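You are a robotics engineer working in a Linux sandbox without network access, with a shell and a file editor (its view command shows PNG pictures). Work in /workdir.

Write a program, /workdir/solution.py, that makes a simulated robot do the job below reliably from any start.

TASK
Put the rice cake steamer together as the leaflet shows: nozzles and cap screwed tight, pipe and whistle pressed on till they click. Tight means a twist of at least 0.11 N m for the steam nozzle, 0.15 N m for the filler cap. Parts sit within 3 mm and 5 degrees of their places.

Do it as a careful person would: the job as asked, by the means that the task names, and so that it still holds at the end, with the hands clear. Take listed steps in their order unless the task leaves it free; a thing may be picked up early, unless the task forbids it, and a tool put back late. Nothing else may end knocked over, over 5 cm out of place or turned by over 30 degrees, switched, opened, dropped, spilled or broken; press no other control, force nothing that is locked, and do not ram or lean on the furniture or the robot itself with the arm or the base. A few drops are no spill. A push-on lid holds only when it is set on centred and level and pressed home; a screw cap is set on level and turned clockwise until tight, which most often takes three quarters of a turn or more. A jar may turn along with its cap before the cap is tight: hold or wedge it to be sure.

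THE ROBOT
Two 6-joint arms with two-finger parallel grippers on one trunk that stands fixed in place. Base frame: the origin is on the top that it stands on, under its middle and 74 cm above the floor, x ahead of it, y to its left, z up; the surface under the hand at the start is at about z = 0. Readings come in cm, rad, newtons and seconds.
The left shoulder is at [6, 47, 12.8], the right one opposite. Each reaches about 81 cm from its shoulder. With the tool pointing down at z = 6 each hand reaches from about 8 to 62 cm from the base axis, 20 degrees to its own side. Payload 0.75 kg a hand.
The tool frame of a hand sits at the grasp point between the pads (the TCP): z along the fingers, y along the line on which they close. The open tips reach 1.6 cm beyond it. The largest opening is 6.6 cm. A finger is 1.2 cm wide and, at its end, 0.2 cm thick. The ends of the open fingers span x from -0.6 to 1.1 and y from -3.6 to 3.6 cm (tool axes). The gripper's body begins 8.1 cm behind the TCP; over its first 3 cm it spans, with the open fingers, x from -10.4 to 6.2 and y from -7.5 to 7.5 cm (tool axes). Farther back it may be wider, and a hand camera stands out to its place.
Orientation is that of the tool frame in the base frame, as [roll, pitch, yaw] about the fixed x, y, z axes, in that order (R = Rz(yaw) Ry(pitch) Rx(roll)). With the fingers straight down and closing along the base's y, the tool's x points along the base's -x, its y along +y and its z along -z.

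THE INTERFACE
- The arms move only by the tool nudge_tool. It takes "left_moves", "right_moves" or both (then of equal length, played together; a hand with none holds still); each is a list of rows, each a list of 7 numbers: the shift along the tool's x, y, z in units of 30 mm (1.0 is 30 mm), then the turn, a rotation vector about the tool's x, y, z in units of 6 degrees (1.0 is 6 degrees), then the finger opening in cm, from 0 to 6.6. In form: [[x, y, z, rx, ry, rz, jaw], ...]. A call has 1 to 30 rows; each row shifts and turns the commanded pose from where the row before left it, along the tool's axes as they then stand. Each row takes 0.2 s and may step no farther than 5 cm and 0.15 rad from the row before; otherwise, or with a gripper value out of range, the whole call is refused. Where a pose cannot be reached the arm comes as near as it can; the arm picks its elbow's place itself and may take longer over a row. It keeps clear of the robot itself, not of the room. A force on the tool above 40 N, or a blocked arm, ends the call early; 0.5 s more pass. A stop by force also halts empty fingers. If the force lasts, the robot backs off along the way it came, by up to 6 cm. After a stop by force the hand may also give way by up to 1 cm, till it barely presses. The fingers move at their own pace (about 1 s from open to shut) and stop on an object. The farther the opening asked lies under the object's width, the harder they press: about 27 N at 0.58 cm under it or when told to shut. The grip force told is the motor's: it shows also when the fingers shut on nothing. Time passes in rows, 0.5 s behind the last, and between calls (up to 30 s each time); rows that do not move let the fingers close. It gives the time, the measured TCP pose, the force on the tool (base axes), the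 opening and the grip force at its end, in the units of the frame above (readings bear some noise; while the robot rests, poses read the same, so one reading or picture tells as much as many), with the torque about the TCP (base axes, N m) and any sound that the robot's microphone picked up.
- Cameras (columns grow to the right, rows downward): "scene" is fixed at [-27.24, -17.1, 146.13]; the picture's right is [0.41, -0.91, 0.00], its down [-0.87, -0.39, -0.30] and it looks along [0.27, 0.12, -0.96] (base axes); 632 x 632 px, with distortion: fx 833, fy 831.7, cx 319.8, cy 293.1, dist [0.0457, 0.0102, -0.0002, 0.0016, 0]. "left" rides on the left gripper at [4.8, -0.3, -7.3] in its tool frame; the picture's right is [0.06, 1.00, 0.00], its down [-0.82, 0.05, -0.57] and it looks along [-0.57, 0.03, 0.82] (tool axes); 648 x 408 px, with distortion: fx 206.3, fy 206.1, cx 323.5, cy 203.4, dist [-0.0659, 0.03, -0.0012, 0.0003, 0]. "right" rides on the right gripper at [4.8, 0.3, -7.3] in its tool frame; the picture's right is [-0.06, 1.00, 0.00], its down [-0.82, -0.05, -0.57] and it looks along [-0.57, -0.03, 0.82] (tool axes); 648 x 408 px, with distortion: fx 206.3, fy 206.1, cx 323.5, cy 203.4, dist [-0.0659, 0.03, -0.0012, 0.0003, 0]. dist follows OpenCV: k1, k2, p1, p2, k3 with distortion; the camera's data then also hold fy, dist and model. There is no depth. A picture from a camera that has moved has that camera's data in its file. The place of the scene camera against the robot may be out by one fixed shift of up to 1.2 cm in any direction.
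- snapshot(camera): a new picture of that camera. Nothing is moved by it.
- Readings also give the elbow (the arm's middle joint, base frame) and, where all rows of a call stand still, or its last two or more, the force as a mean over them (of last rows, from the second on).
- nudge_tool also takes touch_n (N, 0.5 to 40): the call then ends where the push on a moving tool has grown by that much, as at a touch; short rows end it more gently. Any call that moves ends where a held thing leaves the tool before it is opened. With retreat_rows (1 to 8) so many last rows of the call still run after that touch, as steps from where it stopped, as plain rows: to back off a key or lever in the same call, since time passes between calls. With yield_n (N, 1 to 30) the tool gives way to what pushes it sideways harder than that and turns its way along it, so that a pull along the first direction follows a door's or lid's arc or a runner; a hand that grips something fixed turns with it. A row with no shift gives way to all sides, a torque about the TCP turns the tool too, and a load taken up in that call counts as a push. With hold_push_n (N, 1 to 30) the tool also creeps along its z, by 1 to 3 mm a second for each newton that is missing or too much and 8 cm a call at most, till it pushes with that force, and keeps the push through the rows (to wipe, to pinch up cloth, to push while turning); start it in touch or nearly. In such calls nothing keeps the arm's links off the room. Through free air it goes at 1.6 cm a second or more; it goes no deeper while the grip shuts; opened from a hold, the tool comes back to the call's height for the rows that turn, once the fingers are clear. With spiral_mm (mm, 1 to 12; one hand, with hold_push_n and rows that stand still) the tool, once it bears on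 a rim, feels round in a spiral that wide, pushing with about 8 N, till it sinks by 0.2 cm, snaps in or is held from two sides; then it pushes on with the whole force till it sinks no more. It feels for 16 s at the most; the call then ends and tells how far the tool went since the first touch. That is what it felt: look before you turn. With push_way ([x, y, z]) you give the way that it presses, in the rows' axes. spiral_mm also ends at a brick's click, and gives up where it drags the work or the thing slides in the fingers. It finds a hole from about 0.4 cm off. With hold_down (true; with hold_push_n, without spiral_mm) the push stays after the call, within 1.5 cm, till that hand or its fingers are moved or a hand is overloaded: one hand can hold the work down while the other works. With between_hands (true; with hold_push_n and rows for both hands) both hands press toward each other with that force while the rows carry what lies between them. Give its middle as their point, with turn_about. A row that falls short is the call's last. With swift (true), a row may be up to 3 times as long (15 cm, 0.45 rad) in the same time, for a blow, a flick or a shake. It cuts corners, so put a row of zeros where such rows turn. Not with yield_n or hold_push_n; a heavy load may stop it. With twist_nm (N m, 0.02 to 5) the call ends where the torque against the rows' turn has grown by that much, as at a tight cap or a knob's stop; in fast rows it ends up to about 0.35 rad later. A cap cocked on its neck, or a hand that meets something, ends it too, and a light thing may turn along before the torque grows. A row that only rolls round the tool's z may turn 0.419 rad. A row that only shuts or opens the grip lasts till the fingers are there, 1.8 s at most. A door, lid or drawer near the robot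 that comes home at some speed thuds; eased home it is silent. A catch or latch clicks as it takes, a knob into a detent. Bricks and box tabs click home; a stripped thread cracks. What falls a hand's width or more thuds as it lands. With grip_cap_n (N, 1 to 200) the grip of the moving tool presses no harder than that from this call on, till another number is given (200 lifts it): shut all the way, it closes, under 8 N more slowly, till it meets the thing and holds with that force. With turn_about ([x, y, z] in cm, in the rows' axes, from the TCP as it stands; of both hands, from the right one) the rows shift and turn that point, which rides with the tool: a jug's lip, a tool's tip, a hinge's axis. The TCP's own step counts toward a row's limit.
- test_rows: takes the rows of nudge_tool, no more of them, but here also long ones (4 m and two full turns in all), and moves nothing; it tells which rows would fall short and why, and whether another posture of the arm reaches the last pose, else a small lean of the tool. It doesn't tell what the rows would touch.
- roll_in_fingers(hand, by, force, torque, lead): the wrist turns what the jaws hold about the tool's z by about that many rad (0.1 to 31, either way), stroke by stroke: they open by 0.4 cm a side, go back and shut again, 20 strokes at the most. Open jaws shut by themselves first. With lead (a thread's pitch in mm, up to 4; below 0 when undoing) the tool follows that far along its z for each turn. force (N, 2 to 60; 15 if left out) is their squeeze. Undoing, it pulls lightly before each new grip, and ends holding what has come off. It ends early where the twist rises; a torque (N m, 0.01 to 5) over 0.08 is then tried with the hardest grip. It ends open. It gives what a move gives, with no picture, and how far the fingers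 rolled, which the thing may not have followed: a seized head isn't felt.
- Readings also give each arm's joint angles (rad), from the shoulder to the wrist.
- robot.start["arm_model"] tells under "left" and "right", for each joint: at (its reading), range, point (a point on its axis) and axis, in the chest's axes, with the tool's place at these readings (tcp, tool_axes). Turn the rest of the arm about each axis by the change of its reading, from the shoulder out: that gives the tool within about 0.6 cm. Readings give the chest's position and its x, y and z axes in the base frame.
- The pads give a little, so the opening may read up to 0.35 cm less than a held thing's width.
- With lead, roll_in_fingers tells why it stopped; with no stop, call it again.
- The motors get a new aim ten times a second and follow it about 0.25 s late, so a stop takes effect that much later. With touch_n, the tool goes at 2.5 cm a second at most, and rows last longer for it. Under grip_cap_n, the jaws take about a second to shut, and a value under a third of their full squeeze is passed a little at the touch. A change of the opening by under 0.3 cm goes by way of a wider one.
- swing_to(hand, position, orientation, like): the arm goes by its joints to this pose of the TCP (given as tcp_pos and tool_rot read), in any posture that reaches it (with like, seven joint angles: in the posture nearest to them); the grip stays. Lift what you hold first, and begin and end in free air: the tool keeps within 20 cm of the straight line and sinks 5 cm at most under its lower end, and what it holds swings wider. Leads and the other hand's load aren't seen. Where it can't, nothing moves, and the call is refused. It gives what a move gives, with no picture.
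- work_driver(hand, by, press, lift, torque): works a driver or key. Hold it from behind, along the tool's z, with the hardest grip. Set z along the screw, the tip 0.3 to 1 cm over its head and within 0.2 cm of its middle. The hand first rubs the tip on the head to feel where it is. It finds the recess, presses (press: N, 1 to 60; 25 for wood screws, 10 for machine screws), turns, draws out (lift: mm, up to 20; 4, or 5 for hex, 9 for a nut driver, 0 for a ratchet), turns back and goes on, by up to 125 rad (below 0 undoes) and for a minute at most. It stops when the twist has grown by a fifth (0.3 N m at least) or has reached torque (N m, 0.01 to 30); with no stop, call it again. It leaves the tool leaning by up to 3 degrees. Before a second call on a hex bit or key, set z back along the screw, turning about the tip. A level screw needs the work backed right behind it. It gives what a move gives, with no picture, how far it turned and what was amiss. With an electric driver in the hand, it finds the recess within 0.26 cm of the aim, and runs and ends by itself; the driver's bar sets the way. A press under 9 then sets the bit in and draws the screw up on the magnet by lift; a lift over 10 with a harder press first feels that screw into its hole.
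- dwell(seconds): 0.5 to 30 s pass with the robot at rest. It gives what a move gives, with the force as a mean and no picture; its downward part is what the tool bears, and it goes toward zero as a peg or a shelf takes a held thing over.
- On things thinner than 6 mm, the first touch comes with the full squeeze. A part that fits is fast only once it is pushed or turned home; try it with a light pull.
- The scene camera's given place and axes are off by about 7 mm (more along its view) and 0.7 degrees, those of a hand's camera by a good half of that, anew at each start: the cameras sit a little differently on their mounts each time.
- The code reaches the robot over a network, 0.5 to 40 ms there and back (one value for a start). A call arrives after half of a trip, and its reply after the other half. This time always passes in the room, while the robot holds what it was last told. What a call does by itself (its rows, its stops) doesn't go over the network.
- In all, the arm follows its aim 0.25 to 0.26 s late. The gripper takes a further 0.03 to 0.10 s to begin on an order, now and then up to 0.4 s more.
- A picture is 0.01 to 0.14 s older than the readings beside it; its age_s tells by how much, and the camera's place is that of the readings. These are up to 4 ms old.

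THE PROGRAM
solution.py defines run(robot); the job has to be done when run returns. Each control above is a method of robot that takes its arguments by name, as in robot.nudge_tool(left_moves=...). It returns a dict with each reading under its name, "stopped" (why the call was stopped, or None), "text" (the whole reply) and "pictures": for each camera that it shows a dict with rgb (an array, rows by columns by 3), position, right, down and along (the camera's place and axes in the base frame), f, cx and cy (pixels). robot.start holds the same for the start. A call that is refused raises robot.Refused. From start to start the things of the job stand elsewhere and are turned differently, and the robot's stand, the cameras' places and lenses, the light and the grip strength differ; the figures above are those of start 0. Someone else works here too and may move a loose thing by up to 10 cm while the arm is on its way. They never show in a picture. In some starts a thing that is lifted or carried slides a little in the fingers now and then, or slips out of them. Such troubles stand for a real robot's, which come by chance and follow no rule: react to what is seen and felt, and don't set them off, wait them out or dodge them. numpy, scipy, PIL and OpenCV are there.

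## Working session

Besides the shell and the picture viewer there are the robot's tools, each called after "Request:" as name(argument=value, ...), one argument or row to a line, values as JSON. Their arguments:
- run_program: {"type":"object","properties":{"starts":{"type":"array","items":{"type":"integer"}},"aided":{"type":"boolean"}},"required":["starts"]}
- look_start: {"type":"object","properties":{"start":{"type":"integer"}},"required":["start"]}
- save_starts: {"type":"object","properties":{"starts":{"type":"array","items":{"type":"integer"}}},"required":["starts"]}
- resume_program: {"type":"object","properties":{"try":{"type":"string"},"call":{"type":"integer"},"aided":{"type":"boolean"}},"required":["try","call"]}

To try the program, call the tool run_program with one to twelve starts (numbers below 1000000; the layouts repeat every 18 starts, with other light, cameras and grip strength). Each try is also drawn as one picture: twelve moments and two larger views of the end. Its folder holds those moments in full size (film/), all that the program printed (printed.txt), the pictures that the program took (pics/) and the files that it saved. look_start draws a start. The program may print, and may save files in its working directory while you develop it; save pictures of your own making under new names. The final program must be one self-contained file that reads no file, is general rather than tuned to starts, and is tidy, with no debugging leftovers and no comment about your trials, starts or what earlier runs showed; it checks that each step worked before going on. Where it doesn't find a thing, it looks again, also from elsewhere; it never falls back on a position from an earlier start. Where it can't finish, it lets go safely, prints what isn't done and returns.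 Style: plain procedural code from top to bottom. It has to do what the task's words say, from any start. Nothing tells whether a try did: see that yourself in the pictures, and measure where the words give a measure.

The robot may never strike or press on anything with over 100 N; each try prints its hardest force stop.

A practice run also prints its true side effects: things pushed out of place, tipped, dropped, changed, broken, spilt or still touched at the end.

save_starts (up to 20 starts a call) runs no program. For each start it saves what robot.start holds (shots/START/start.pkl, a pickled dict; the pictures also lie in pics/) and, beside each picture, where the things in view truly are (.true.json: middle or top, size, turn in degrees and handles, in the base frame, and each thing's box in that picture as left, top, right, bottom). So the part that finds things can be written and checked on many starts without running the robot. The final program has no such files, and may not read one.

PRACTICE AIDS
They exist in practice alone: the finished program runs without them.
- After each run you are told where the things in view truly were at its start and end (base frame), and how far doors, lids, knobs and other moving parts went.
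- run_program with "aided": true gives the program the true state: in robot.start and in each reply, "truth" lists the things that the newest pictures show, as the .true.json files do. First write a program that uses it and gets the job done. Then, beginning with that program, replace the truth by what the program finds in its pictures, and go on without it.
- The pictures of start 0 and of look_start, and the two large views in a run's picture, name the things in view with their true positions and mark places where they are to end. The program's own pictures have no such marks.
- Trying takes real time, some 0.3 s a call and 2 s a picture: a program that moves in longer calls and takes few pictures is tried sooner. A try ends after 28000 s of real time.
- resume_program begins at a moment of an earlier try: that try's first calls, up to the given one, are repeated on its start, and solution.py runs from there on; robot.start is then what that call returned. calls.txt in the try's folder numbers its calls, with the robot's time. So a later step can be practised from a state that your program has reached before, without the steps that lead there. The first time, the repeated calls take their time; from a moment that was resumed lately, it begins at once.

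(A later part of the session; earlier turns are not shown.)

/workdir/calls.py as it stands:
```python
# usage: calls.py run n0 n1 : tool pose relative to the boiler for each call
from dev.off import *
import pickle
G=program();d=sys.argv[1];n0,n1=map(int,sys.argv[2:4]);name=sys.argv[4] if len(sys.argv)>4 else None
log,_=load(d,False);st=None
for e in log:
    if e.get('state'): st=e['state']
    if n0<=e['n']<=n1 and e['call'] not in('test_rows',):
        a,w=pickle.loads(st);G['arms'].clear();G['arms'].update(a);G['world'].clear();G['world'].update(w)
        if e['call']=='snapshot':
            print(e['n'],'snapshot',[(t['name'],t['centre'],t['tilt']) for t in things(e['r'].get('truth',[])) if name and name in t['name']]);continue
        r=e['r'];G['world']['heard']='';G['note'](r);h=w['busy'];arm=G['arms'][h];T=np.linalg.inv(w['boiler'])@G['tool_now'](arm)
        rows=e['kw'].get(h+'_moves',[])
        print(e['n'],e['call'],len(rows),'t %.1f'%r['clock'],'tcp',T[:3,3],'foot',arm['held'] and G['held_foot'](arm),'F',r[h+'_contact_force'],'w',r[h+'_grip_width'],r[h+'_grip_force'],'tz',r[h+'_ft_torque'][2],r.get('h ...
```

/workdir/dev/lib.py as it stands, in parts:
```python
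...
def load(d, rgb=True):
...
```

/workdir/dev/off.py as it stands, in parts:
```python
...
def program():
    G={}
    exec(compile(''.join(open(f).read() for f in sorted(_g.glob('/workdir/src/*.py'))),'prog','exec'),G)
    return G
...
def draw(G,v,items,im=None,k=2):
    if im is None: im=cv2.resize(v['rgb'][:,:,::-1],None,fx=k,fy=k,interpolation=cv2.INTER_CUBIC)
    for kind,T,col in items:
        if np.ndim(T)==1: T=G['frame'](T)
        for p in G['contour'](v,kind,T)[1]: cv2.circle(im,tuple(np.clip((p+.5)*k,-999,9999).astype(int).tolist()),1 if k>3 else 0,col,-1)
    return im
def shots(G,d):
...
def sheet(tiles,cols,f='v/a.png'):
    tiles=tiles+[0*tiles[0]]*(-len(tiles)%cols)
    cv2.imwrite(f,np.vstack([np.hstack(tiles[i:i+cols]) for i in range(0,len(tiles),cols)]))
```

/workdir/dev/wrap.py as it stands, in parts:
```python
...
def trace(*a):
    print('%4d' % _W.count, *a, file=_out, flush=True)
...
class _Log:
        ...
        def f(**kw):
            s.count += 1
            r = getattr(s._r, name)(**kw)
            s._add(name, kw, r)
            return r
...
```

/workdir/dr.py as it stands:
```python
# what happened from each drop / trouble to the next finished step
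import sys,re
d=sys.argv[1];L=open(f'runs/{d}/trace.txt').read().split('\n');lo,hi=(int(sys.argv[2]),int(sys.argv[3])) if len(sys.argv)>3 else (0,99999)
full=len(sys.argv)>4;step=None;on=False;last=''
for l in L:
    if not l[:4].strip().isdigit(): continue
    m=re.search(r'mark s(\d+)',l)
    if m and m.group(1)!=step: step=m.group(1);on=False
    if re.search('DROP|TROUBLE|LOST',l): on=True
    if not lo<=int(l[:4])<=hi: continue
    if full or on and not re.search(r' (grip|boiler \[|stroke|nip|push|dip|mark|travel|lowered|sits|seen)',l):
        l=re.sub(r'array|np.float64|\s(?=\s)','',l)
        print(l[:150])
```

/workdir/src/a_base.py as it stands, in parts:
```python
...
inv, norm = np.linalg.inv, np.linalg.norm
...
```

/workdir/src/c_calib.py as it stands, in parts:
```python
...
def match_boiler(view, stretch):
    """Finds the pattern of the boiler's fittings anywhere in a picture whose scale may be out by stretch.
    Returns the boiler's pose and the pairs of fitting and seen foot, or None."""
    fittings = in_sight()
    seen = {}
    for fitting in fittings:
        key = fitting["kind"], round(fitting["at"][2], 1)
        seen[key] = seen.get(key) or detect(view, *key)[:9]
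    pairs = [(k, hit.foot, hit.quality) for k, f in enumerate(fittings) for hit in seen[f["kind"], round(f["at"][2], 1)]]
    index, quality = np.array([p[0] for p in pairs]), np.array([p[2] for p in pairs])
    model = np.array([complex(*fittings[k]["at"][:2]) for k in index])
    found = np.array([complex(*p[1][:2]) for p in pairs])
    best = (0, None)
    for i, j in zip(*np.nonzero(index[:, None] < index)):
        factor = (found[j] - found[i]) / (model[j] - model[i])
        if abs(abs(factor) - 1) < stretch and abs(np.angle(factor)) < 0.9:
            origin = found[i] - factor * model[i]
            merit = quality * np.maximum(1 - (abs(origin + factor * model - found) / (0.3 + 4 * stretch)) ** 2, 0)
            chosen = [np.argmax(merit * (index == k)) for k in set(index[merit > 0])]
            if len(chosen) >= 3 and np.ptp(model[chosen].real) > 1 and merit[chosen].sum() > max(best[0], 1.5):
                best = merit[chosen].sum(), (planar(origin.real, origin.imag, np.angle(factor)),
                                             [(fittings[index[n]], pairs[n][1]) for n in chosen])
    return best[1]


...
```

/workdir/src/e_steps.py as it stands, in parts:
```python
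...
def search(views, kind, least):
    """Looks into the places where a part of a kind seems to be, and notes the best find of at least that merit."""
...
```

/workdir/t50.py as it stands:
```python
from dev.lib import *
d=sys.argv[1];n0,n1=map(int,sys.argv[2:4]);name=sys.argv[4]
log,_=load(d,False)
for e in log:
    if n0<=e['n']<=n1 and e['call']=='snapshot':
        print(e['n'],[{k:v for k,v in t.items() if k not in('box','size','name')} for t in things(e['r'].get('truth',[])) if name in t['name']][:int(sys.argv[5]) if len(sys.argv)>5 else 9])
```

```bash
cd /workdir; python3 dr.py 036_start42 852 878 f;python3 dr.py 036_start44 856 879 f; python3 dr.py 036_start45 797 868 f | grep -v "sits.*None"; grep -c "did not go home" runs/03[23]*/trace.txt | grep -v ":0"
```

```text
 853 seen (([ 0.02, -0.04, -0.01]), ([-0.07, -0.44, 0.89]), ([0.66, 1. , 0.55]))
 855 seen (([0.01, 0.03, 0.01]), ([-0.07, -0.43, 0.9 ]), ([0.63, 1. , 0.55]))
 861 grip [-0.1 0.08 -0.04] [ 0. -0.3] q 0.50 w 1.62
 864 grip [-0.07 0.01 0.02] [ 0. -0.] q 0.48 w 1.66
 864 boiler ['0.04+0.03j', '*0.08+0.11j']
 869 grip [-0.05 0. 0.04] [-0.4 0.6] q 0.47 w 1.66
 871 grip [ 0.01 -0.01 0. ] [-1. 0.5] q 0.52 w 1.66
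 875 grip [ 0.03 -0.01 -0.01] [-0.8 0.2] q 0.49 w 1.66
 876 push 1 [0.01 0.1 0.67] 
 877 grip [ 0.06 0.03 -0.05] [-0.7 0.3] q 0.43 w 1.63
 877 lowered [0.03 0.18 0.67] to -0.15 tilt 0.01 
 877 TROUBLE the lid did not go home
 857 seen (([ 0.03, -0.05, 0. ]), ([0., 0., 1.]), ([0.57, 1. , 0.91]))
 859 seen (([0. , 0.02, 0. ]), ([0., 0., 1.]), ([0.55, 1. , 0.9 ]))
 865 grip [-0.13 0.1 0.07] [0.3 0.2] q 0.53 w 1.66
 868 grip [-0.02 -0. 0.06] [0.1 0.1] q 0.63 w 1.66
 868 boiler ['-0.18-0.04j', '*0.01-0.13j', '0.08-0.02j']
 876 grip [ 0.01 -0. 0. ] [-0.2 0.1] q 0.57 w 1.66
 877 push 1 [ 0.16 -0.08 0.29] 
 878 grip [ 0.48 0.02 -0.29] [-11.2 -0.2] q 0.44 w 1.61
 878 lowered [-0.29 0.22 0.44] to -0.15 tilt 0.20 
 878 TROUBLE the lid did not go home
 799 yaw -96 room 0.8
 799 pick mould [ 5.8 15.3 2.1] [ 0.12 0.99 -0. ] left yaw -96 lean -45
 799 travel [ 7.2 26.2 8.3] room 0.5 0
 801 seen (([-0.02, 0.01, 0.04]), ([ 0.12, 0.99, -0. ]), ([0.74, 1. , 0.68]))
 803 seen (([ 0.01, 0.01, -0.01]), ([ 0.12, 0.99, -0. ]), ([0.72, 1. , 0.75]))
 809 grip [ 0.02 -0.16 0.02] [ 0.2 -0.8] q 0.80 w 3.89
 813 grip [0.03 0. 0.02] [-0.3 0. ] q 0.86 w 3.89
 813 boiler ['*0.05+0.06j', '-0.06+0.02j']
 818 grip [ 0.16 -0.25 0.21] [-1.5 2.1] q 0.72 w 3.89
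 821 grip [ 0.21 -0.3 0.23] [-2. 2.6] q 0.68 w 3.89
 823 grip [0.06 0.05 0.07] [-0.6 -0.4] q 0.75 w 3.89
 824 push 1 [ 0.14 -0.07 0.53] 
 825 grip [ 1.37 0.06 -0.17] [-9.5 0. ] q 0.45 w 3.89
 825 lowered [-0.78 -0.27 1.54] to -0.15 tilt 0.20 
 825 TROUBLE the mould did not go home
 827 == mark s11
 830 grip [-0.07 0.01 -0.07] [0.6 0. ] q 0.57 w 3.89
 830 boiler ['*0.01-0.02j', '0.05-0.03j']
 834 grip [-0.05 0.01 -0.04] [ 0.5 -0.1] q 0.60 w 3.89
 835 push 1 [ 0.03 -0.29 0.41] 
 836 grip [ 0.96 -0.02 0.22] [-11. 0.6] q 0.46 w 3.91
 836 lowered [-0.14 0.64 0.66] to -0.15 tilt 0.19 
 836 TROUBLE the mould did not go home
 838 == mark s11
 841 grip [-0.01 0.1 -0.13] [ 0.1 -0.6] q 0.60 w 3.91
 841 boiler ['-0.10+0.08j', '*-0.02+0.07j']
 845 grip [-0.09 -0.02 0.31] [-0.1 -0.1] q 0.49 w 3.91
 848 grip [ 0.04 0.02 -0.1 ] [-0. -0.1] q 0.56 w 3.91
 850 grip [ 0.03 0.01 -0.12] [0. 0.] q 0.58 w 3.91
 851 push 1 [ 0.27 -0.05 0.24] 
 852 grip [0.05 0.13 0.03] [-0.1 -0.3] q 0.50 w 3.88
 852 lowered [0.16 0.03 0.23] to -0.15 tilt 0.01 
 867 TROUBLE the mould does not show at its place
runs/032_start12/trace.txt:1
runs/032_start18/trace.txt:1
runs/032_start19/trace.txt:1
runs/032_start23/trace.txt:2
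runs/032_start9/trace.txt:1
runs/033_start37/trace.txt:1
```

```bash
cd /workdir; python3 calls.py 036_start45 850 858 mould | cut -c1-220; cat > t72.py <<'E'
# usage: t72.py run n,n,n : pictures with the held part and the fittings drawn
from dev.off import *
G=program();tiles=[]
d=sys.argv[1];ns=list(map(int,sys.argv[2].split(',')))
for n,arm,v in shots(G,d):
    if n in ns:
        it=[(f['kind'],G['pose_of'](f),(0,255,0)) for f in G['in_sight']()+G['world']['parts'] if f is not arm['held']]
        if arm['held']: it.append((arm['held']['kind'],v['tool']@arm['held']['grip'],(255,0,255)))
        im=draw(G,v,it,k=1)
        im=np.ascontiguousarray(im[::-1,::-1]);cv2.putText(im,str(n),(3,14),0,.5,(255,0,255),1);tiles.append(im)
sheet(tiles,2)
E
python3 t72.py 036_start45 821,825,852,855
```

```text
850 snapshot [('bamboo mould', [13.5, -6.8, 13.1], 0), ('mould lid', [26.0, 27.7, 2.4], 0), ('bamboo mould', [13.7, -0.2, 13.1], 0), ('mould lid', [18.6, 27.8, 2.4], 0), ('bamboo mould', [14.0, 6.4, 13.1], 0), ('mould li
851 nudge_tool 10 t 1519.6 tcp [-2.48 10.38 14.97] foot [-3.15  9.84  9.71] F [3.9, 1.3, 13.9] w 3.88 16.0 tz -0.07  
852 snapshot [('bamboo mould', [13.5, -6.8, 13.1], 0), ('mould lid', [26.0, 27.7, 2.4], 0), ('bamboo mould', [13.7, -0.2, 13.1], 0), ('mould lid', [18.6, 27.8, 2.4], 0), ('bamboo mould', [14.0, 6.4, 13.1], 0), ('mould li
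853 nudge_tool 3 t 1522.5 tcp [-2.48 10.37 14.97] foot [-3.15  9.83  9.83] F [1.3, -0.6, 0.7] w 5.31 0.0 tz -0.04  
854 nudge_tool 7 t 1524.4 tcp [-2.41 10.48 19.73] foot [-3.07  9.94 14.6 ] F [-0.4, 1.2, -2.2] w 5.31 0.1 tz 0.03  
855 snapshot [('bamboo mould', [13.5, -6.8, 13.1], 0), ('mould lid', [25.0, 32.4, 2.4], 0), ('bamboo mould', [13.7, -0.2, 13.1], 0), ('mould lid', [18.6, 27.8, 2.4], 0), ('bamboo mould', [14.0, 6.4, 13.1], 0), ('mould li
857 nudge_tool 19 t 1528.8 tcp [-3.57 12.06 22.64] foot None F [-0.2, 0.2, -2.2] w 5.31 0.0 tz 0.03  
858 snapshot [('bamboo mould', [13.5, -6.8, 13.1], 0), ('mould lid', [25.0, 32.4, 2.4], 0), ('bamboo mould', [13.7, -0.2, 13.1], 0), ('mould lid', [18.6, 27.8, 2.4], 0), ('bamboo mould', [14.0, 6.4, 13.1], 0), ('mould li
```

View /workdir/v/a.png

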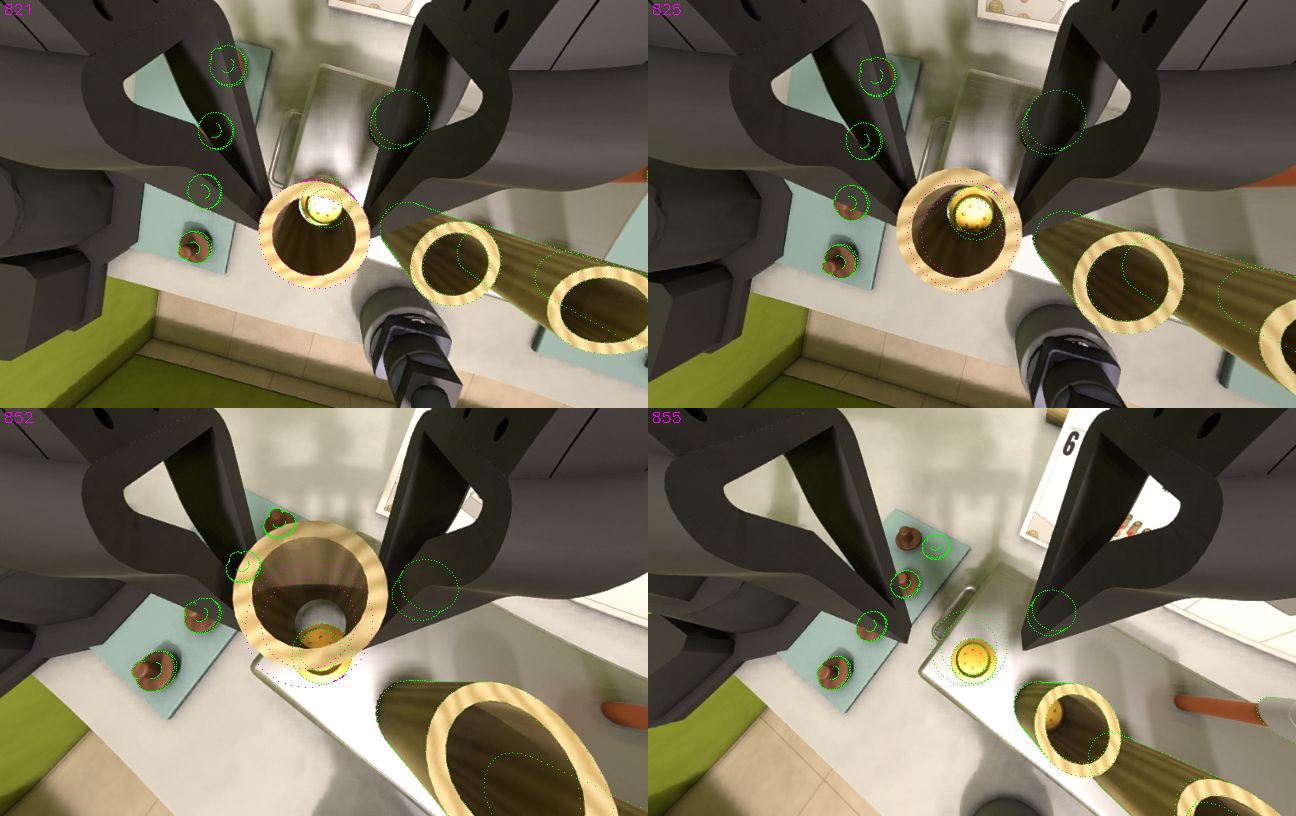

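```bash
cd /workdir; for s in 50 51; do echo == $s; python3 dr.py 036_start$s | grep -v "boiler found again.*\[ *-\?0\.[01]" | cut -c1-120 | grep -v "suspect.* 0\.[0-4]. of" | head -48; done
```

```text
== 50
 548 DROP pipe row 6 of 18
 550 TROUBLE the pipe does not sit in the fingers
 584 stock: missing {'pipe': 1}
 584 suspect pipe [ 22.64 -10.33 0.74] [ 0.04 -1. 0.01] 0.60 of 23
 596 found pipe [ 22.69 -10.23 0.64] [ 0.04 -1. 0. ] 0.61
 597 yaw -90 room -0.3
 597 pick pipe [22.5 -7. 0.6] [ 0.04 -1. 0. ] right yaw -90 lean 45
 602 STOPPED stopped in row 5 (right hand): the force on the tool passed its limit at 40 N (the reading
 603 TROUBLE the right hand was stopped on its way
 624 stock: missing {'pipe': 1}
 624 suspect pipe [ 22.66 -10.32 0.74] [ 0.04 -1. 0. ] 0.60 of 25
 636 found pipe [ 22.71 -10.23 0.61] [ 0.04 -1. 0.01] 0.61
 636 TROUBLE no pipe was found within reach
 656 stock: missing {'pipe': 1}
 656 suspect pipe [ 22.67 -10.32 0.73] [-0.04 1. -0.01] 0.59 of 25
 668 found pipe [ 22.71 -10.22 0.64] [ 0.04 -1. 0. ] 0.61
 669 yaw -96 room -0.3
 669 pick pipe [22.6 -7. 0.6] [ 0.04 -1. 0. ] right yaw -96 lean 65
 675 STOPPED stopped in row 5 (right hand): the force on the tool passed its limit at 40 N (the reading
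 676 TROUBLE the right hand was stopped on its way
 697 stock: missing {'pipe': 1}
 697 suspect pipe [ 22.64 -10.39 0.83] [ 0.04 -1. 0.01] 0.57 of 25
 709 found pipe [ 22.7 -10.25 0.68] [ 0.04 -1. 0. ] 0.60
 710 yaw 84 room -0.3
 710 pick pipe [22.6 -7. 0.7] [ 0.04 -1. 0. ] right yaw 84 lean -65
 722 unsettled [-0.13 0.22 0.07] 0.28843567675237536
 778 DROP mould row 10 of 25
 780 TROUBLE the mould does not sit in the fingers
 805 stock: missing {'mould': 1}
 805 suspect mould [20.02 19.85 3.5 ] None 0.77 of 1
 805 found mould [20.02 19.85 3.5 ] None 0.77
 806 pick mould [20. 19.9 0. ] None left yaw -126 lean 15
 910 DROP lid row 7 of 23
 912 TROUBLE the lid does not sit in the fingers
 946 stock: missing {'lid': 1}
 946 suspect lid [23.85 1.56 0.74] None 0.63 of 1
 946 found lid [23.85 1.56 0.74] None 0.63
 947 yaw -180 room 0.3
 947 pick lid [23.9 1.6 -0.8] None right yaw -180 lean 0
 951 TROUBLE the lid is not where it was
 961 LOST mould [-3.41 3.3 9.59]
 962 LOST mould [-3.41 9.9 9.59]
 978 stock: missing {'mould': 2}
1036 TROUBLE no mould was found within reach
1062 stock: missing {'mould': 2}
1062 suspect mould [37.47 -4.51 11.67] [-0.92 -0.37 -0.11] 0.63 of 1
1062 found mould [37.76 -5.15 11.28] [-0.92 -0.37 -0.11] 0.59
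1062 suspect mould [32.3 20.09 1.62] [-0.02 -1. 0.1 ] 0.50 of 25
== 51
 107 DROP cap row 6 of 22
 109 TROUBLE the cap does not sit in the fingers
 137 stock: missing {'cap': 1}
 137 suspect cap [ 16.13 -15.73 1.44] [0.01 0.3 0.96] 0.63 of 1
 149 found cap [ 16.13 -15.73 1.51] [0.01 0.29 0.96] 0.59
 150 pick cap [ 16.1 -16. 0.6] [0.01 0.29 0.96] right yaw 84 lean 25
 223 STOPPED stopped in row 3 (left hand): the torque grew by the amount asked; the commanded pose is n
 731 DROP mould row 12 of 20
 733 TROUBLE the mould does not sit in the fingers
 771 stock: missing {'mould': 1}
 792 suspect mould [20.14 14.16 10.4 ] [ 0.55 0.83 -0.02] 0.66 of 1
 804 found mould [20.13 14.17 10.4 ] [ 0.55 0.84 -0.01] 0.72
 805 yaw -132 room 0.8
 805 pick mould [18.2 11.2 10.5] [ 0.55 0.84 -0.01] left yaw -132 lean -15
 937 DROP lid row 7 of 19
 939 TROUBLE the lid does not sit in the fingers
 979 stock: missing {'lid': 1}
1000 suspect lid [15.32 22.37 1.37] [-0.46 0.64 -0.61] 0.60 of 27
1012 found lid [15.32 22.39 1.4 ] [-0.46 0.64 -0.61] 0.55
1016 yaw -66 room 0.9
1016 pick lid [16. 21.4 2.4] [-0.46 0.64 -0.61] left yaw -66 lean -85
1026 TROUBLE the fingers did not close on the lid
1052 stock: missing {'lid': 1}
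1098 TROUBLE no lid was found within reach
1124 stock: missing {'lid': 1}
1170 TROUBLE no lid was found within reach
1196 stock: missing {'lid': 1}
1217 suspect lid [16.83 21.05 1.42] [-0.46 0.65 -0.61] 0.55 of 26
1254 suspect lid [16.83 21.05 1.42] [-0.46 0.65 -0.61] 0.55 of 26
1267 found lid [16.81 21.02 1.41] [-0.45 0.64 -0.62] 0.52
1271 yaw 108 room -0.2
1271 pick lid [17.5 20. 2.4] [-0.45 0.64 -0.62] left yaw 108 lean 85
1273 STOPPED out of reach
1274 TROUBLE the left hand was stopped on its way
1300 stock: missing {'lid': 1}
1346 TROUBLE no lid was found within reach
1372 stock: missing {'lid': 1}
1418 TROUBLE no lid was found within reach
1440 stock: missing {'lid': 1}
1461 suspect lid [16.84 21.03 1.39] [-0.45 0.65 -0.61] 0.56 of 27
1473 found lid [16.81 21.03 1.41] [-0.45 0.65 -0.62] 0.54
1477 yaw 108 room -0.2
1477 pick lid [17.5 20. 2.4] [-0.45 0.65 -0.62] left yaw 108 lean 85
1488 STOPPED out of reach
1489 TROUBLE the left hand was stopped on its way
1492 TROUBLE a place is out of the left hand's reach
1495 TROUBLE a place is out of the left hand's reach
1495 GAVE UP the lid could not be put on
```

```bash
cd /workdir; python3 t50.py 036_start50 940 951 lid | tail -1 | cut -c1-420; python3 dr.py 036_start50 944 963 f; echo; python3 dr.py 036_start51 1012 1027 f; python3 t50.py 036_start51 1019 1019 lid 9 | cut -c1-520; echo == 52;  python3 dr.py 036_start52 | grep -v "boiler found again.*\[ *-\?0\.[01]" | cut -c1-120 | grep -v "suspect.* 0\.[0-4]. of" | head -36
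```

```text
951 [{'centre': [23.6, 2.1, 1.6], 'yaw': 82.0, 'tilt': 0, 'foot_top_z': [0.0, 3.1]}, {'centre': [17.1, 26.2, 2.4], 'yaw': 94.0, 'tilt': 0, 'foot_top_z': [0.8, 3.9]}, {'centre': [9.8, 25.7, 2.4], 'yaw': 94.0, 'tilt': 0, 'foot_top_z': [0.8, 3.9]}, {'centre': [2.4, 25.2, 2.4], 'yaw': 94.0, 'tilt': 0, 'foot_top_z': [0.8, 3.9]}]
 946 stock: missing {'lid': 1}
 946 suspect lid [23.85 1.56 0.74] None 0.63 of 1
 946 found lid [23.85 1.56 0.74] None 0.63
 946 == mark s12
 947 yaw -180 room 0.3
 947 pick lid [23.9 1.6 -0.8] None right yaw -180 lean 0
 951 seen (([-0.27, 0.65, 0. ]), ([0., 0., 1.]), ([0.39, 1. , 0.96]))
 951 TROUBLE the lid is not where it was
 956 boiler found again [0.01 0. ]
 956 sits mould (([-0. , 0.01]), ([0.83, 1. , 0.75]))
 956 sits mould None
 957 sits mould None
 960 sits mould (([-0.06, 0.09]), ([0.81, 0.93, 0.77]))
 960 sits mould None
 961 sits mould None
 961 LOST mould [-3.41 3.3 9.59]
 961 sits mould None
 962 sits mould None
 962 LOST mould [-3.41 9.9 9.59]

1012 found lid [15.32 22.39 1.4 ] [-0.46 0.64 -0.61] 0.55
1012 == mark s15
1016 yaw -66 room 0.9
1016 pick lid [16. 21.4 2.4] [-0.46 0.64 -0.61] left yaw -66 lean -85
1018 seen (([ 0.12, -0.13, -0.04]), ([-0.46, 0.65, -0.61]), ([0.6 , 1. , 0.82]))
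1021 seen (([-0.01, 0.01, -0.03]), ([-0.47, 0.65, -0.6 ]), ([0.51, 0.69, 0.83]))
1026 TROUBLE the fingers did not close on the lid
== 52
 600 DROP pipe row 9 of 16
 602 TROUBLE the pipe does not sit in the fingers
 636 stock: missing {'pipe': 1}
 636 suspect pipe [ 21.73 -16.01 3.23] [-0.39 -0.07 0.92] 0.66 of 6
 648 found pipe [ 21.74 -15.93 3.11] [-0.39 -0.07 0.92] 0.69
 649 yaw 114 room -0.3
 649 pick pipe [ 23. -15.7 0.1] [-0.39 -0.07 0.92] right yaw 114 lean 15
 654 STOPPED stopped in row 3 (right hand): the force on the tool passed its limit at 40 N (the reading
 655 TROUBLE the right hand was stopped on its way
 675 stock: missing {'pipe': 1}
 675 suspect pipe [ 21.76 -15.94 3.11] [-0.4 -0.07 0.91] 0.68 of 5
 687 found pipe [ 21.77 -15.92 3.11] [-0.4 -0.07 0.92] 0.67
 688 yaw 120 room -0.1
 688 pick pipe [ 23.1 -15.7 0.1] [-0.4 -0.07 0.92] right yaw 120 lean 35
 798 DROP mould row 5 of 24
 800 TROUBLE the mould does not sit in the fingers
 831 stock: missing {'mould': 1, 'lid': 1}
 831 suspect mould [10.39 28.66 4.3 ] None 0.81 of 1
 831 found mould [10.39 28.66 4.3 ] None 0.81
 831 suspect lid [ 7.7 22.98 2.35] None 0.70 of 1
 831 found lid [ 7.7 22.98 2.35] None 0.70
 832 pick mould [10.4 28.7 0.8] None left yaw -78 lean 0
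 938 DROP lid row 10 of 18
 940 TROUBLE the lid does not sit in the fingers
 946 boiler found again [-0. 0.04]
 947 LOST lid [-3.41 -9.9 15.79]
 948 LOST mould [-3.41 -9.9 9.59]
 977 stock: missing {'mould': 1, 'lid': 2}
 977 suspect lid [ 8.57 17.58 1.4 ] [ 0.59 -0.54 -0.6 ] 0.57 of 25
1010 suspect lid [ 8.58 17.6 1.42] [ 0.6 -0.52 -0.61] 0.59 of 26
1022 found lid [ 8.58 17.57 1.44] [ 0.61 -0.53 -0.6 ] 0.53
1047 TROUBLE no mould was found within reach
1079 stock: missing {'lid': 2}
1079 suspect lid [ 8.56 17.57 1.38] [ 0.59 -0.54 -0.61] 0.55 of 25
1112 suspect lid [ 8.57 17.61 1.43] [ 0.6 -0.51 -0.62] 0.57 of 26
1124 found lid [ 8.59 17.56 1.42] [ 0.6 -0.53 -0.6 ] 0.53
```

```bash
cd /workdir; grep -n "colours = colours" src/c_calib.py; cat > t73.py <<'E'
# at each force stop: the nearest points of the hand to the boiler, in the boiler's frame
from dev.off import *
import pickle
G=program()
for d in sys.argv[1:]:
    log,_=load(d,False);st=None
    for e in log:
        if e.get('state'): st=e['state']
        r=e['r']
        if r.get('stopped') and 'force on the tool' in r['stopped']:
            a,w=pickle.loads(st);G['arms'].clear();G['arms'].update(a);G['world'].update(w);G['note'](r)
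            arm=a['left' if 'left_moves' in e['kw'] else 'right'];T=G['tool_now'](arm)
            P=G['hand_points'](arm,arm['width']);L=G['apply'](np.linalg.inv(w['boiler'])@T,P)
            room=G['room_at'](G['apply'](T,P));k=room[:,-2].argmin()
            print(d,e['n'],'tcp',(np.linalg.inv(w['boiler'])@T)[:3,3].round(1),'F',r[arm['hand']+'_contact_force'],'w',arm['width'],'boiler room %.1f'%room[k,-2],P[k].round(1),L[k].round(1),r['stopped'][-75:])
E
python3 t73.py 036_start43 036_start47 036_start50 036_start52; python3 - <<'E'
import json,glob
f=sorted(glob.glob('/workdir/shots/*/*scene*.true.json'))[:1] or sorted(glob.glob('/workdir/shots/*/*/*.true.json'))[:1]
j=json.load(open(f[0]))
for t in (j['things'] if isinstance(j,dict) and 'things' in j else j):
    if 'boiler' in str(t)[:60]: print(t)
E
```

```text
93:    colours = colours[colours.max(1) < 245]
94:    colours = colours[colours.min(1) >= np.percentile(colours.min(1), 70)]
036_start43 583 tcp [  6.8 -14.8   6.7] F [-0.1, -4.3, -2.3] w 2.59 boiler room 0.6 [-0.6 -1.3 -1.5] [  7.8 -13.8   8.2] adings are from after the stop); the commanded pose is now the measured one
036_start43 642 tcp [  6.9 -14.6   9.8] F [-1.3, -4.7, -2.0] w 2.34 boiler room 0.5 [-0.2 -1.2  1.6] [  7.7 -13.6   8.3] adings are from after the stop); the commanded pose is now the measured one
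036_start47 625 tcp [  5.1 -16.1   8.5] F [-1.1, -2.3, 0.4] w 3.39 boiler room 0.6 [-0.4 -2.4  0. ] [  6.8 -14.3   8.6] adings are from after the stop); the commanded pose is now the measured one
036_start47 653 tcp [  5.8 -17.1   7. ] F [-2.0, -4.7, 1.7] w 3.35 boiler room 0.3 [ 1.6  3.  -1.5] [  7.1 -14.    8.5] adings are from after the stop); the commanded pose is now the measured one
036_start47 863 tcp [ 3.   1.5 13.1] F [-0.2, -1.5, 3.3] w 5.25 boiler room 2.2 [-10.4  -2.3 -10.5] [  6.1 -12.9  10.6] adings are from after the stop); the commanded pose is now the measured one
036_start47 909 tcp [ 3.2  1.1 12.9] F [0.8, -3.6, 3.1] w 5.26 boiler room 2.1 [-10.4  -2.3 -10.5] [  5.7 -13.5  10.6] adings are from after the stop); the commanded pose is now the measured one
036_start47 956 tcp [ 3.3  0.9 12.9] F [-0.4, -3.3, 3.2] w 5.27 boiler room 2.1 [-10.4  -2.3 -10.5] [  6.  -13.6  10.5] adings are from after the stop); the commanded pose is now the measured one
036_start47 1003 tcp [ 3.4  0.7 12.8] F [0.6, -2.1, 2.2] w 5.29 boiler room 2.0 [-10.4  -2.3 -10.5] [  6.  -13.8  10.5] adings are from after the stop); the commanded pose is now the measured one
036_start47 1055 tcp [ 3.5  0.5 12.6] F [-0.6, -5.2, 1.1] w 5.29 boiler room 2.0 [-10.4  -2.3 -10.5] [  6.  -14.1  10.4] adings are from after the stop); the commanded pose is now the measured one
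036_start47 1098 tcp [-1.2  6.7 11.1] F [-2.6, -2.9, -2.5] w 5.42 boiler room 1.0 [-3.2 -7.5 -8.1] [ 2.5 17.1  8. ] adings are from after the stop); the commanded pose is now the measured one
036_start47 1187 tcp [ 4.5 -1.2 14.4] F [-2.8, -3.2, 3.4] w 6.17 boiler room 3.3 [-0.2  3.2  1.6] [ 5.9  0.8 11.7] adings are from after the stop); the commanded pose is now the measured one
036_start50 602 tcp [  8.9 -15.6   2. ] F [1.4, 2.5, -1.3] w 2.51 boiler room 0.2 [ 0.9 -1.4  1.6] [  7.4 -13.9   1.6] adings are from after the stop); the commanded pose is now the measured one
036_start50 675 tcp [  8.7 -15.5   2.8] F [2.3, 3.0, -2.6] w 2.51 boiler room 0.4 [ 0.9 -1.3  1.6] [  7.3 -14.1   2. ] adings are from after the stop); the commanded pose is now the measured one
036_start50 1134 tcp [ 13.4 -11.4  18.4] F [0.0, -2.0, 1.7] w 5.3 boiler room 2.0 [-10.4  -2.3 -10.5] [  1.  -13.8  10.4] adings are from after the stop); the commanded pose is now the measured one
036_start52 654 tcp [  4.  -16.    8.3] F [-0.2, -1.4, 1.2] w 2.49 boiler room -0.4 [-0.2  1.2  1.6] [  3.4 -15.8   6.4] adings are from after the stop); the commanded pose is now the measured one
{'name': 'boiler', 'centre': [18.2, -1.2, 5.1], 'size': [32.6, 15.0, 10.2], 'yaw': -88.0, 'tilt': 0, 'foot_top_z': [0.0, 10.2], 'box': [-108, -71, 69, 54]}
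```

```bash
cd /workdir; python3 - <<'E'
import glob,re,collections
C=collections.defaultdict(list)
for f in glob.glob('runs/03[235]_*/trace.txt'):
    L=open(f).read().split('\n');step=''
    for i,l in enumerate(L):
        m=re.search(r'mark s(\d+)',l)
        if m: step=int(m.group(1))
        m=re.search(r'yaw (\S+) room (\S+)',l)
        if m: C[step,'pick' if 'pick' in L[i+1] else 'other'].append(float(m.group(2)))
for k in sorted(C): print(k,sorted(C[k])[:14])
E
python3 dr.py 036_start52 1047 1330 f | grep -v "sits.*None" | grep -v "suspect.* 0\.[0-4]. of" | cut -c1-120 | head -50
```

```text
(0, 'other') [0.7, 0.8, 0.9, 1.0]
(0, 'pick') [0.9, 0.9]
(2, 'pick') [0.7, 0.7]
(3, 'pick') [0.8]
(4, 'other') [-0.0]
(6, 'pick') [0.8, 0.8]
(8, 'other') [0.0, 0.4]
(10, 'pick') [0.6, 0.6, 0.7, 0.8, 1.0]
1047 == mark s12
1047 TROUBLE no mould was found within reach
1052 boiler found again [-0.1 -0.02]
1056 sits mould (([0.14, 0.02]), ([0.76, 1. , 0.76]))
1056 sits mould (([-0.01, 0.03]), ([0.72, 0.68, 0.86]))
1056 sits lid (([-0.05, -0.03]), ([0.64, 1. , 0.76]))
1060 sits mould (([-0.02, -0.1 ]), ([0.34, 1. , 0.78]))
1063 sits mould (([-0.05, 0.07]), ([0.45, 1. , 0.71]))
1079 stock: missing {'lid': 2}
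1079 suspect lid [ 8.56 17.57 1.38] [ 0.59 -0.54 -0.61] 0.55 of 25
1112 suspect lid [ 8.57 17.61 1.43] [ 0.6 -0.51 -0.62] 0.57 of 26
1124 found lid [ 8.59 17.56 1.42] [ 0.6 -0.53 -0.6 ] 0.53
1149 == mark s13
1150 pick lid [ 0.9 25.2 0.8] None left yaw -48 lean 35
1153 seen (([ 0.01, -0.09, 0. ]), ([0., 0., 1.]), ([0.68, 1. , 0.8 ]))
1156 seen (([ 0.01, -0.01, 0. ]), ([0., 0., 1.]), ([0.62, 1. , 0.86]))
1161 grip [-0.04 -0.01 -0.03] [0.2 0.2] q 0.57 w 1.66
1164 grip [ 0.02 -0. -0.02] [0. 0.2] q 0.58 w 1.66
1164 boiler ['0.05-0.04j']
1167 grip [-0.01 -0. -0. ] [0.2 0. ] q 0.57 w 1.66
1167 boiler ['-0.01+0.02j', '*-0.11+0.10j']
1177 grip [-0.04 -0.02 0.01] [-0.4 -0.2] q 0.21 w 1.61
1177 TROUBLE the lid does not sit in the fingers
1179 == mark s13
1182 grip [-0.06 0.14 0.06] [-0. 1.] q 0.29 w 1.61
1182 TROUBLE the lid does not sit in the fingers
1184 == mark s13
1187 grip [-0.03 0.15 0.04] [-0.4 0.7] q 0.30 w 1.61
1187 TROUBLE the lid does not sit in the fingers
1189 == mark s13
1192 grip [-0.06 0.15 0.03] [-0.2 0.3] q 0.29 w 1.61
1192 TROUBLE the lid does not sit in the fingers
1194 == mark s13
1197 grip [-0.07 0.15 0.05] [-0. 0.4] q 0.29 w 1.61
1197 TROUBLE the lid does not sit in the fingers
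1199 == mark s13
1202 grip [-0.02 0.14 0.03] [-0.7 0.4] q 0.29 w 1.61
1202 TROUBLE the lid does not sit in the fingers
1204 == mark s13
1207 grip [-0.02 0.09 0. ] [-0.9 0.2] q 0.27 w 1.61
1207 TROUBLE the lid does not sit in the fingers
1209 == mark s13
1212 grip [-0.05 0.15 0.05] [-0. 1.1] q 0.28 w 1.61
1212 TROUBLE the lid does not sit in the fingers
1212 GAVE UP the lid could not be put on
1217 grip [-0.08 0.12 0.02] [0.3 0.5] q 0.24 w 1.63
1219 == mark s13
1220 pick lid [ 0.9 25.1 0.8] None left yaw -102 lean 0
1222 seen None
1222 TROUBLE the lid is not where it was
```

```bash
cd /workdir; python3 calls.py 036_start52 1166 1178 | cut -c1-150; python3 t50.py 036_start52 1167 1182 lid | cut -c1-460;  python3 t72.py 036_start52 1167,1177,1182,1056
```

```text
1166 nudge_tool 7 t 1999.3 tcp [ 3.85 -8.59 22.94] foot [ 3.73 -9.16 19.49] F [-1.4, 1.8, -0.9] w 1.66 10.6 tz 0.07  
1167 snapshot []
1168 nudge_tool 7 t 2001.3 tcp [-2.6  -9.24 21.9 ] foot [-2.71 -9.79 18.46] F [2.2, -5.8, 1.8] w 1.66 10.4 tz -0.04  
1169 nudge_tool 4 t 2002.6 tcp [-2.62 -9.33 20.92] foot [-2.72 -9.92 17.48] F [2.7, -7.5, 5.2] w 1.61 9.4 tz 0.05  
1170 nudge_tool 3 t 2003.8 tcp [-2.78 -9.24 20.9 ] foot [-2.89 -9.81 17.46] F [2.5, -6.5, 7.4] w 1.61 10.0 tz 0.0  
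1171 nudge_tool 3 t 2004.9 tcp [-3.01 -9.22 20.92] foot [-3.12 -9.79 17.48] F [3.4, -1.8, 5.7] w 1.61 9.6 tz 0.02  
1172 nudge_tool 3 t 2006.0 tcp [-3.42 -9.13 20.97] foot [-3.54 -9.68 17.53] F [1.3, 0.6, 4.5] w 1.61 9.8 tz -0.11  
1173 nudge_tool 3 t 2007.2 tcp [-3.5  -9.23 20.99] foot [-3.62 -9.8  17.55] F [0.9, -5.5, 8.4] w 1.61 9.8 tz -0.05  
1174 nudge_tool 3 t 2008.3 tcp [-3.41 -9.25 20.95] foot [-3.55 -9.82 17.51] F [0.8, 2.4, 7.1] w 1.61 10.5 tz 0.01  
1175 nudge_tool 3 t 2009.4 tcp [-3.45 -9.27 20.96] foot [-3.58 -9.83 17.52] F [1.7, -2.8, 7.9] w 1.61 9.3 tz -0.06  
1176 nudge_tool 3 t 2010.6 tcp [-3.4  -9.37 20.9 ] foot [-3.53 -9.95 17.46] F [-0.4, 3.7, 6.9] w 1.61 9.8 tz 0.06  
1177 snapshot []
1178 nudge_tool 3 t 2011.8 tcp [-3.36 -9.44 20.9 ] foot [ -3.49 -10.01  17.46] F [-0.1, 5.5, 4.0] w 1.61 10.4 tz 0.05  
1167 [{'centre': [12.0, -11.3, 17.4], 'yaw': 48.0, 'tilt': 0, 'foot_top_z': [15.8, 18.9]}, {'centre': [11.8, -4.8, 17.4], 'yaw': 90.0, 'tilt': 0, 'foot_top_z': [15.8, 18.9]}, {'centre': [8.7, 17.4, 1.5], 'yaw': -54.0, 'tilt': 127, 'foot_top_z': [-1.4, 4.3]}, {'centre': [19.1, -10.3, 21.1], 'yaw': 25.0, 'tilt': 1, 'foot_top_z': [19.5, 22.7]}]
1177 [{'centre': [9.5, -12.5, 17.5], 'yaw': 51.0, 'tilt': 20, 'foot_top_z': [15.1, 20.0]}, {'centre': [11.8, -4.8, 17.4], 'yaw': 90.0, 'tilt': 0, 'foot_top_z': [15.8, 18.9]}, {'centre': [8.7, 17.4, 1.5], 'yaw': -54.0, 'tilt': 127, 'foot_top_z': [-1.4, 4.3]}, {'centre': [11.8, -11.6, 19.6], 'yaw': 21.0, 'tilt': 24, 'foot_top_z': [17.0, 22.3]}]
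1182 [{'centre': [9.4, -12.4, 17.6], 'yaw': 51.0, 'tilt': 20, 'foot_top_z': [15.1, 20.0]}, {'centre': [11.8, -4.8, 17.4], 'yaw': 90.0, 'tilt': 0, 'foot_top_z': [15.8, 18.9]}, {'centre': [8.7, 17.4, 1.5], 'yaw': -54.0, 'tilt': 127, 'foot_top_z': [-1.4, 4.3]}, {'centre': [17.3, -8.0, 20.0], 'yaw': 45.0, 'tilt': 22, 'foot_top_z': [17.4, 22.5]}]
```

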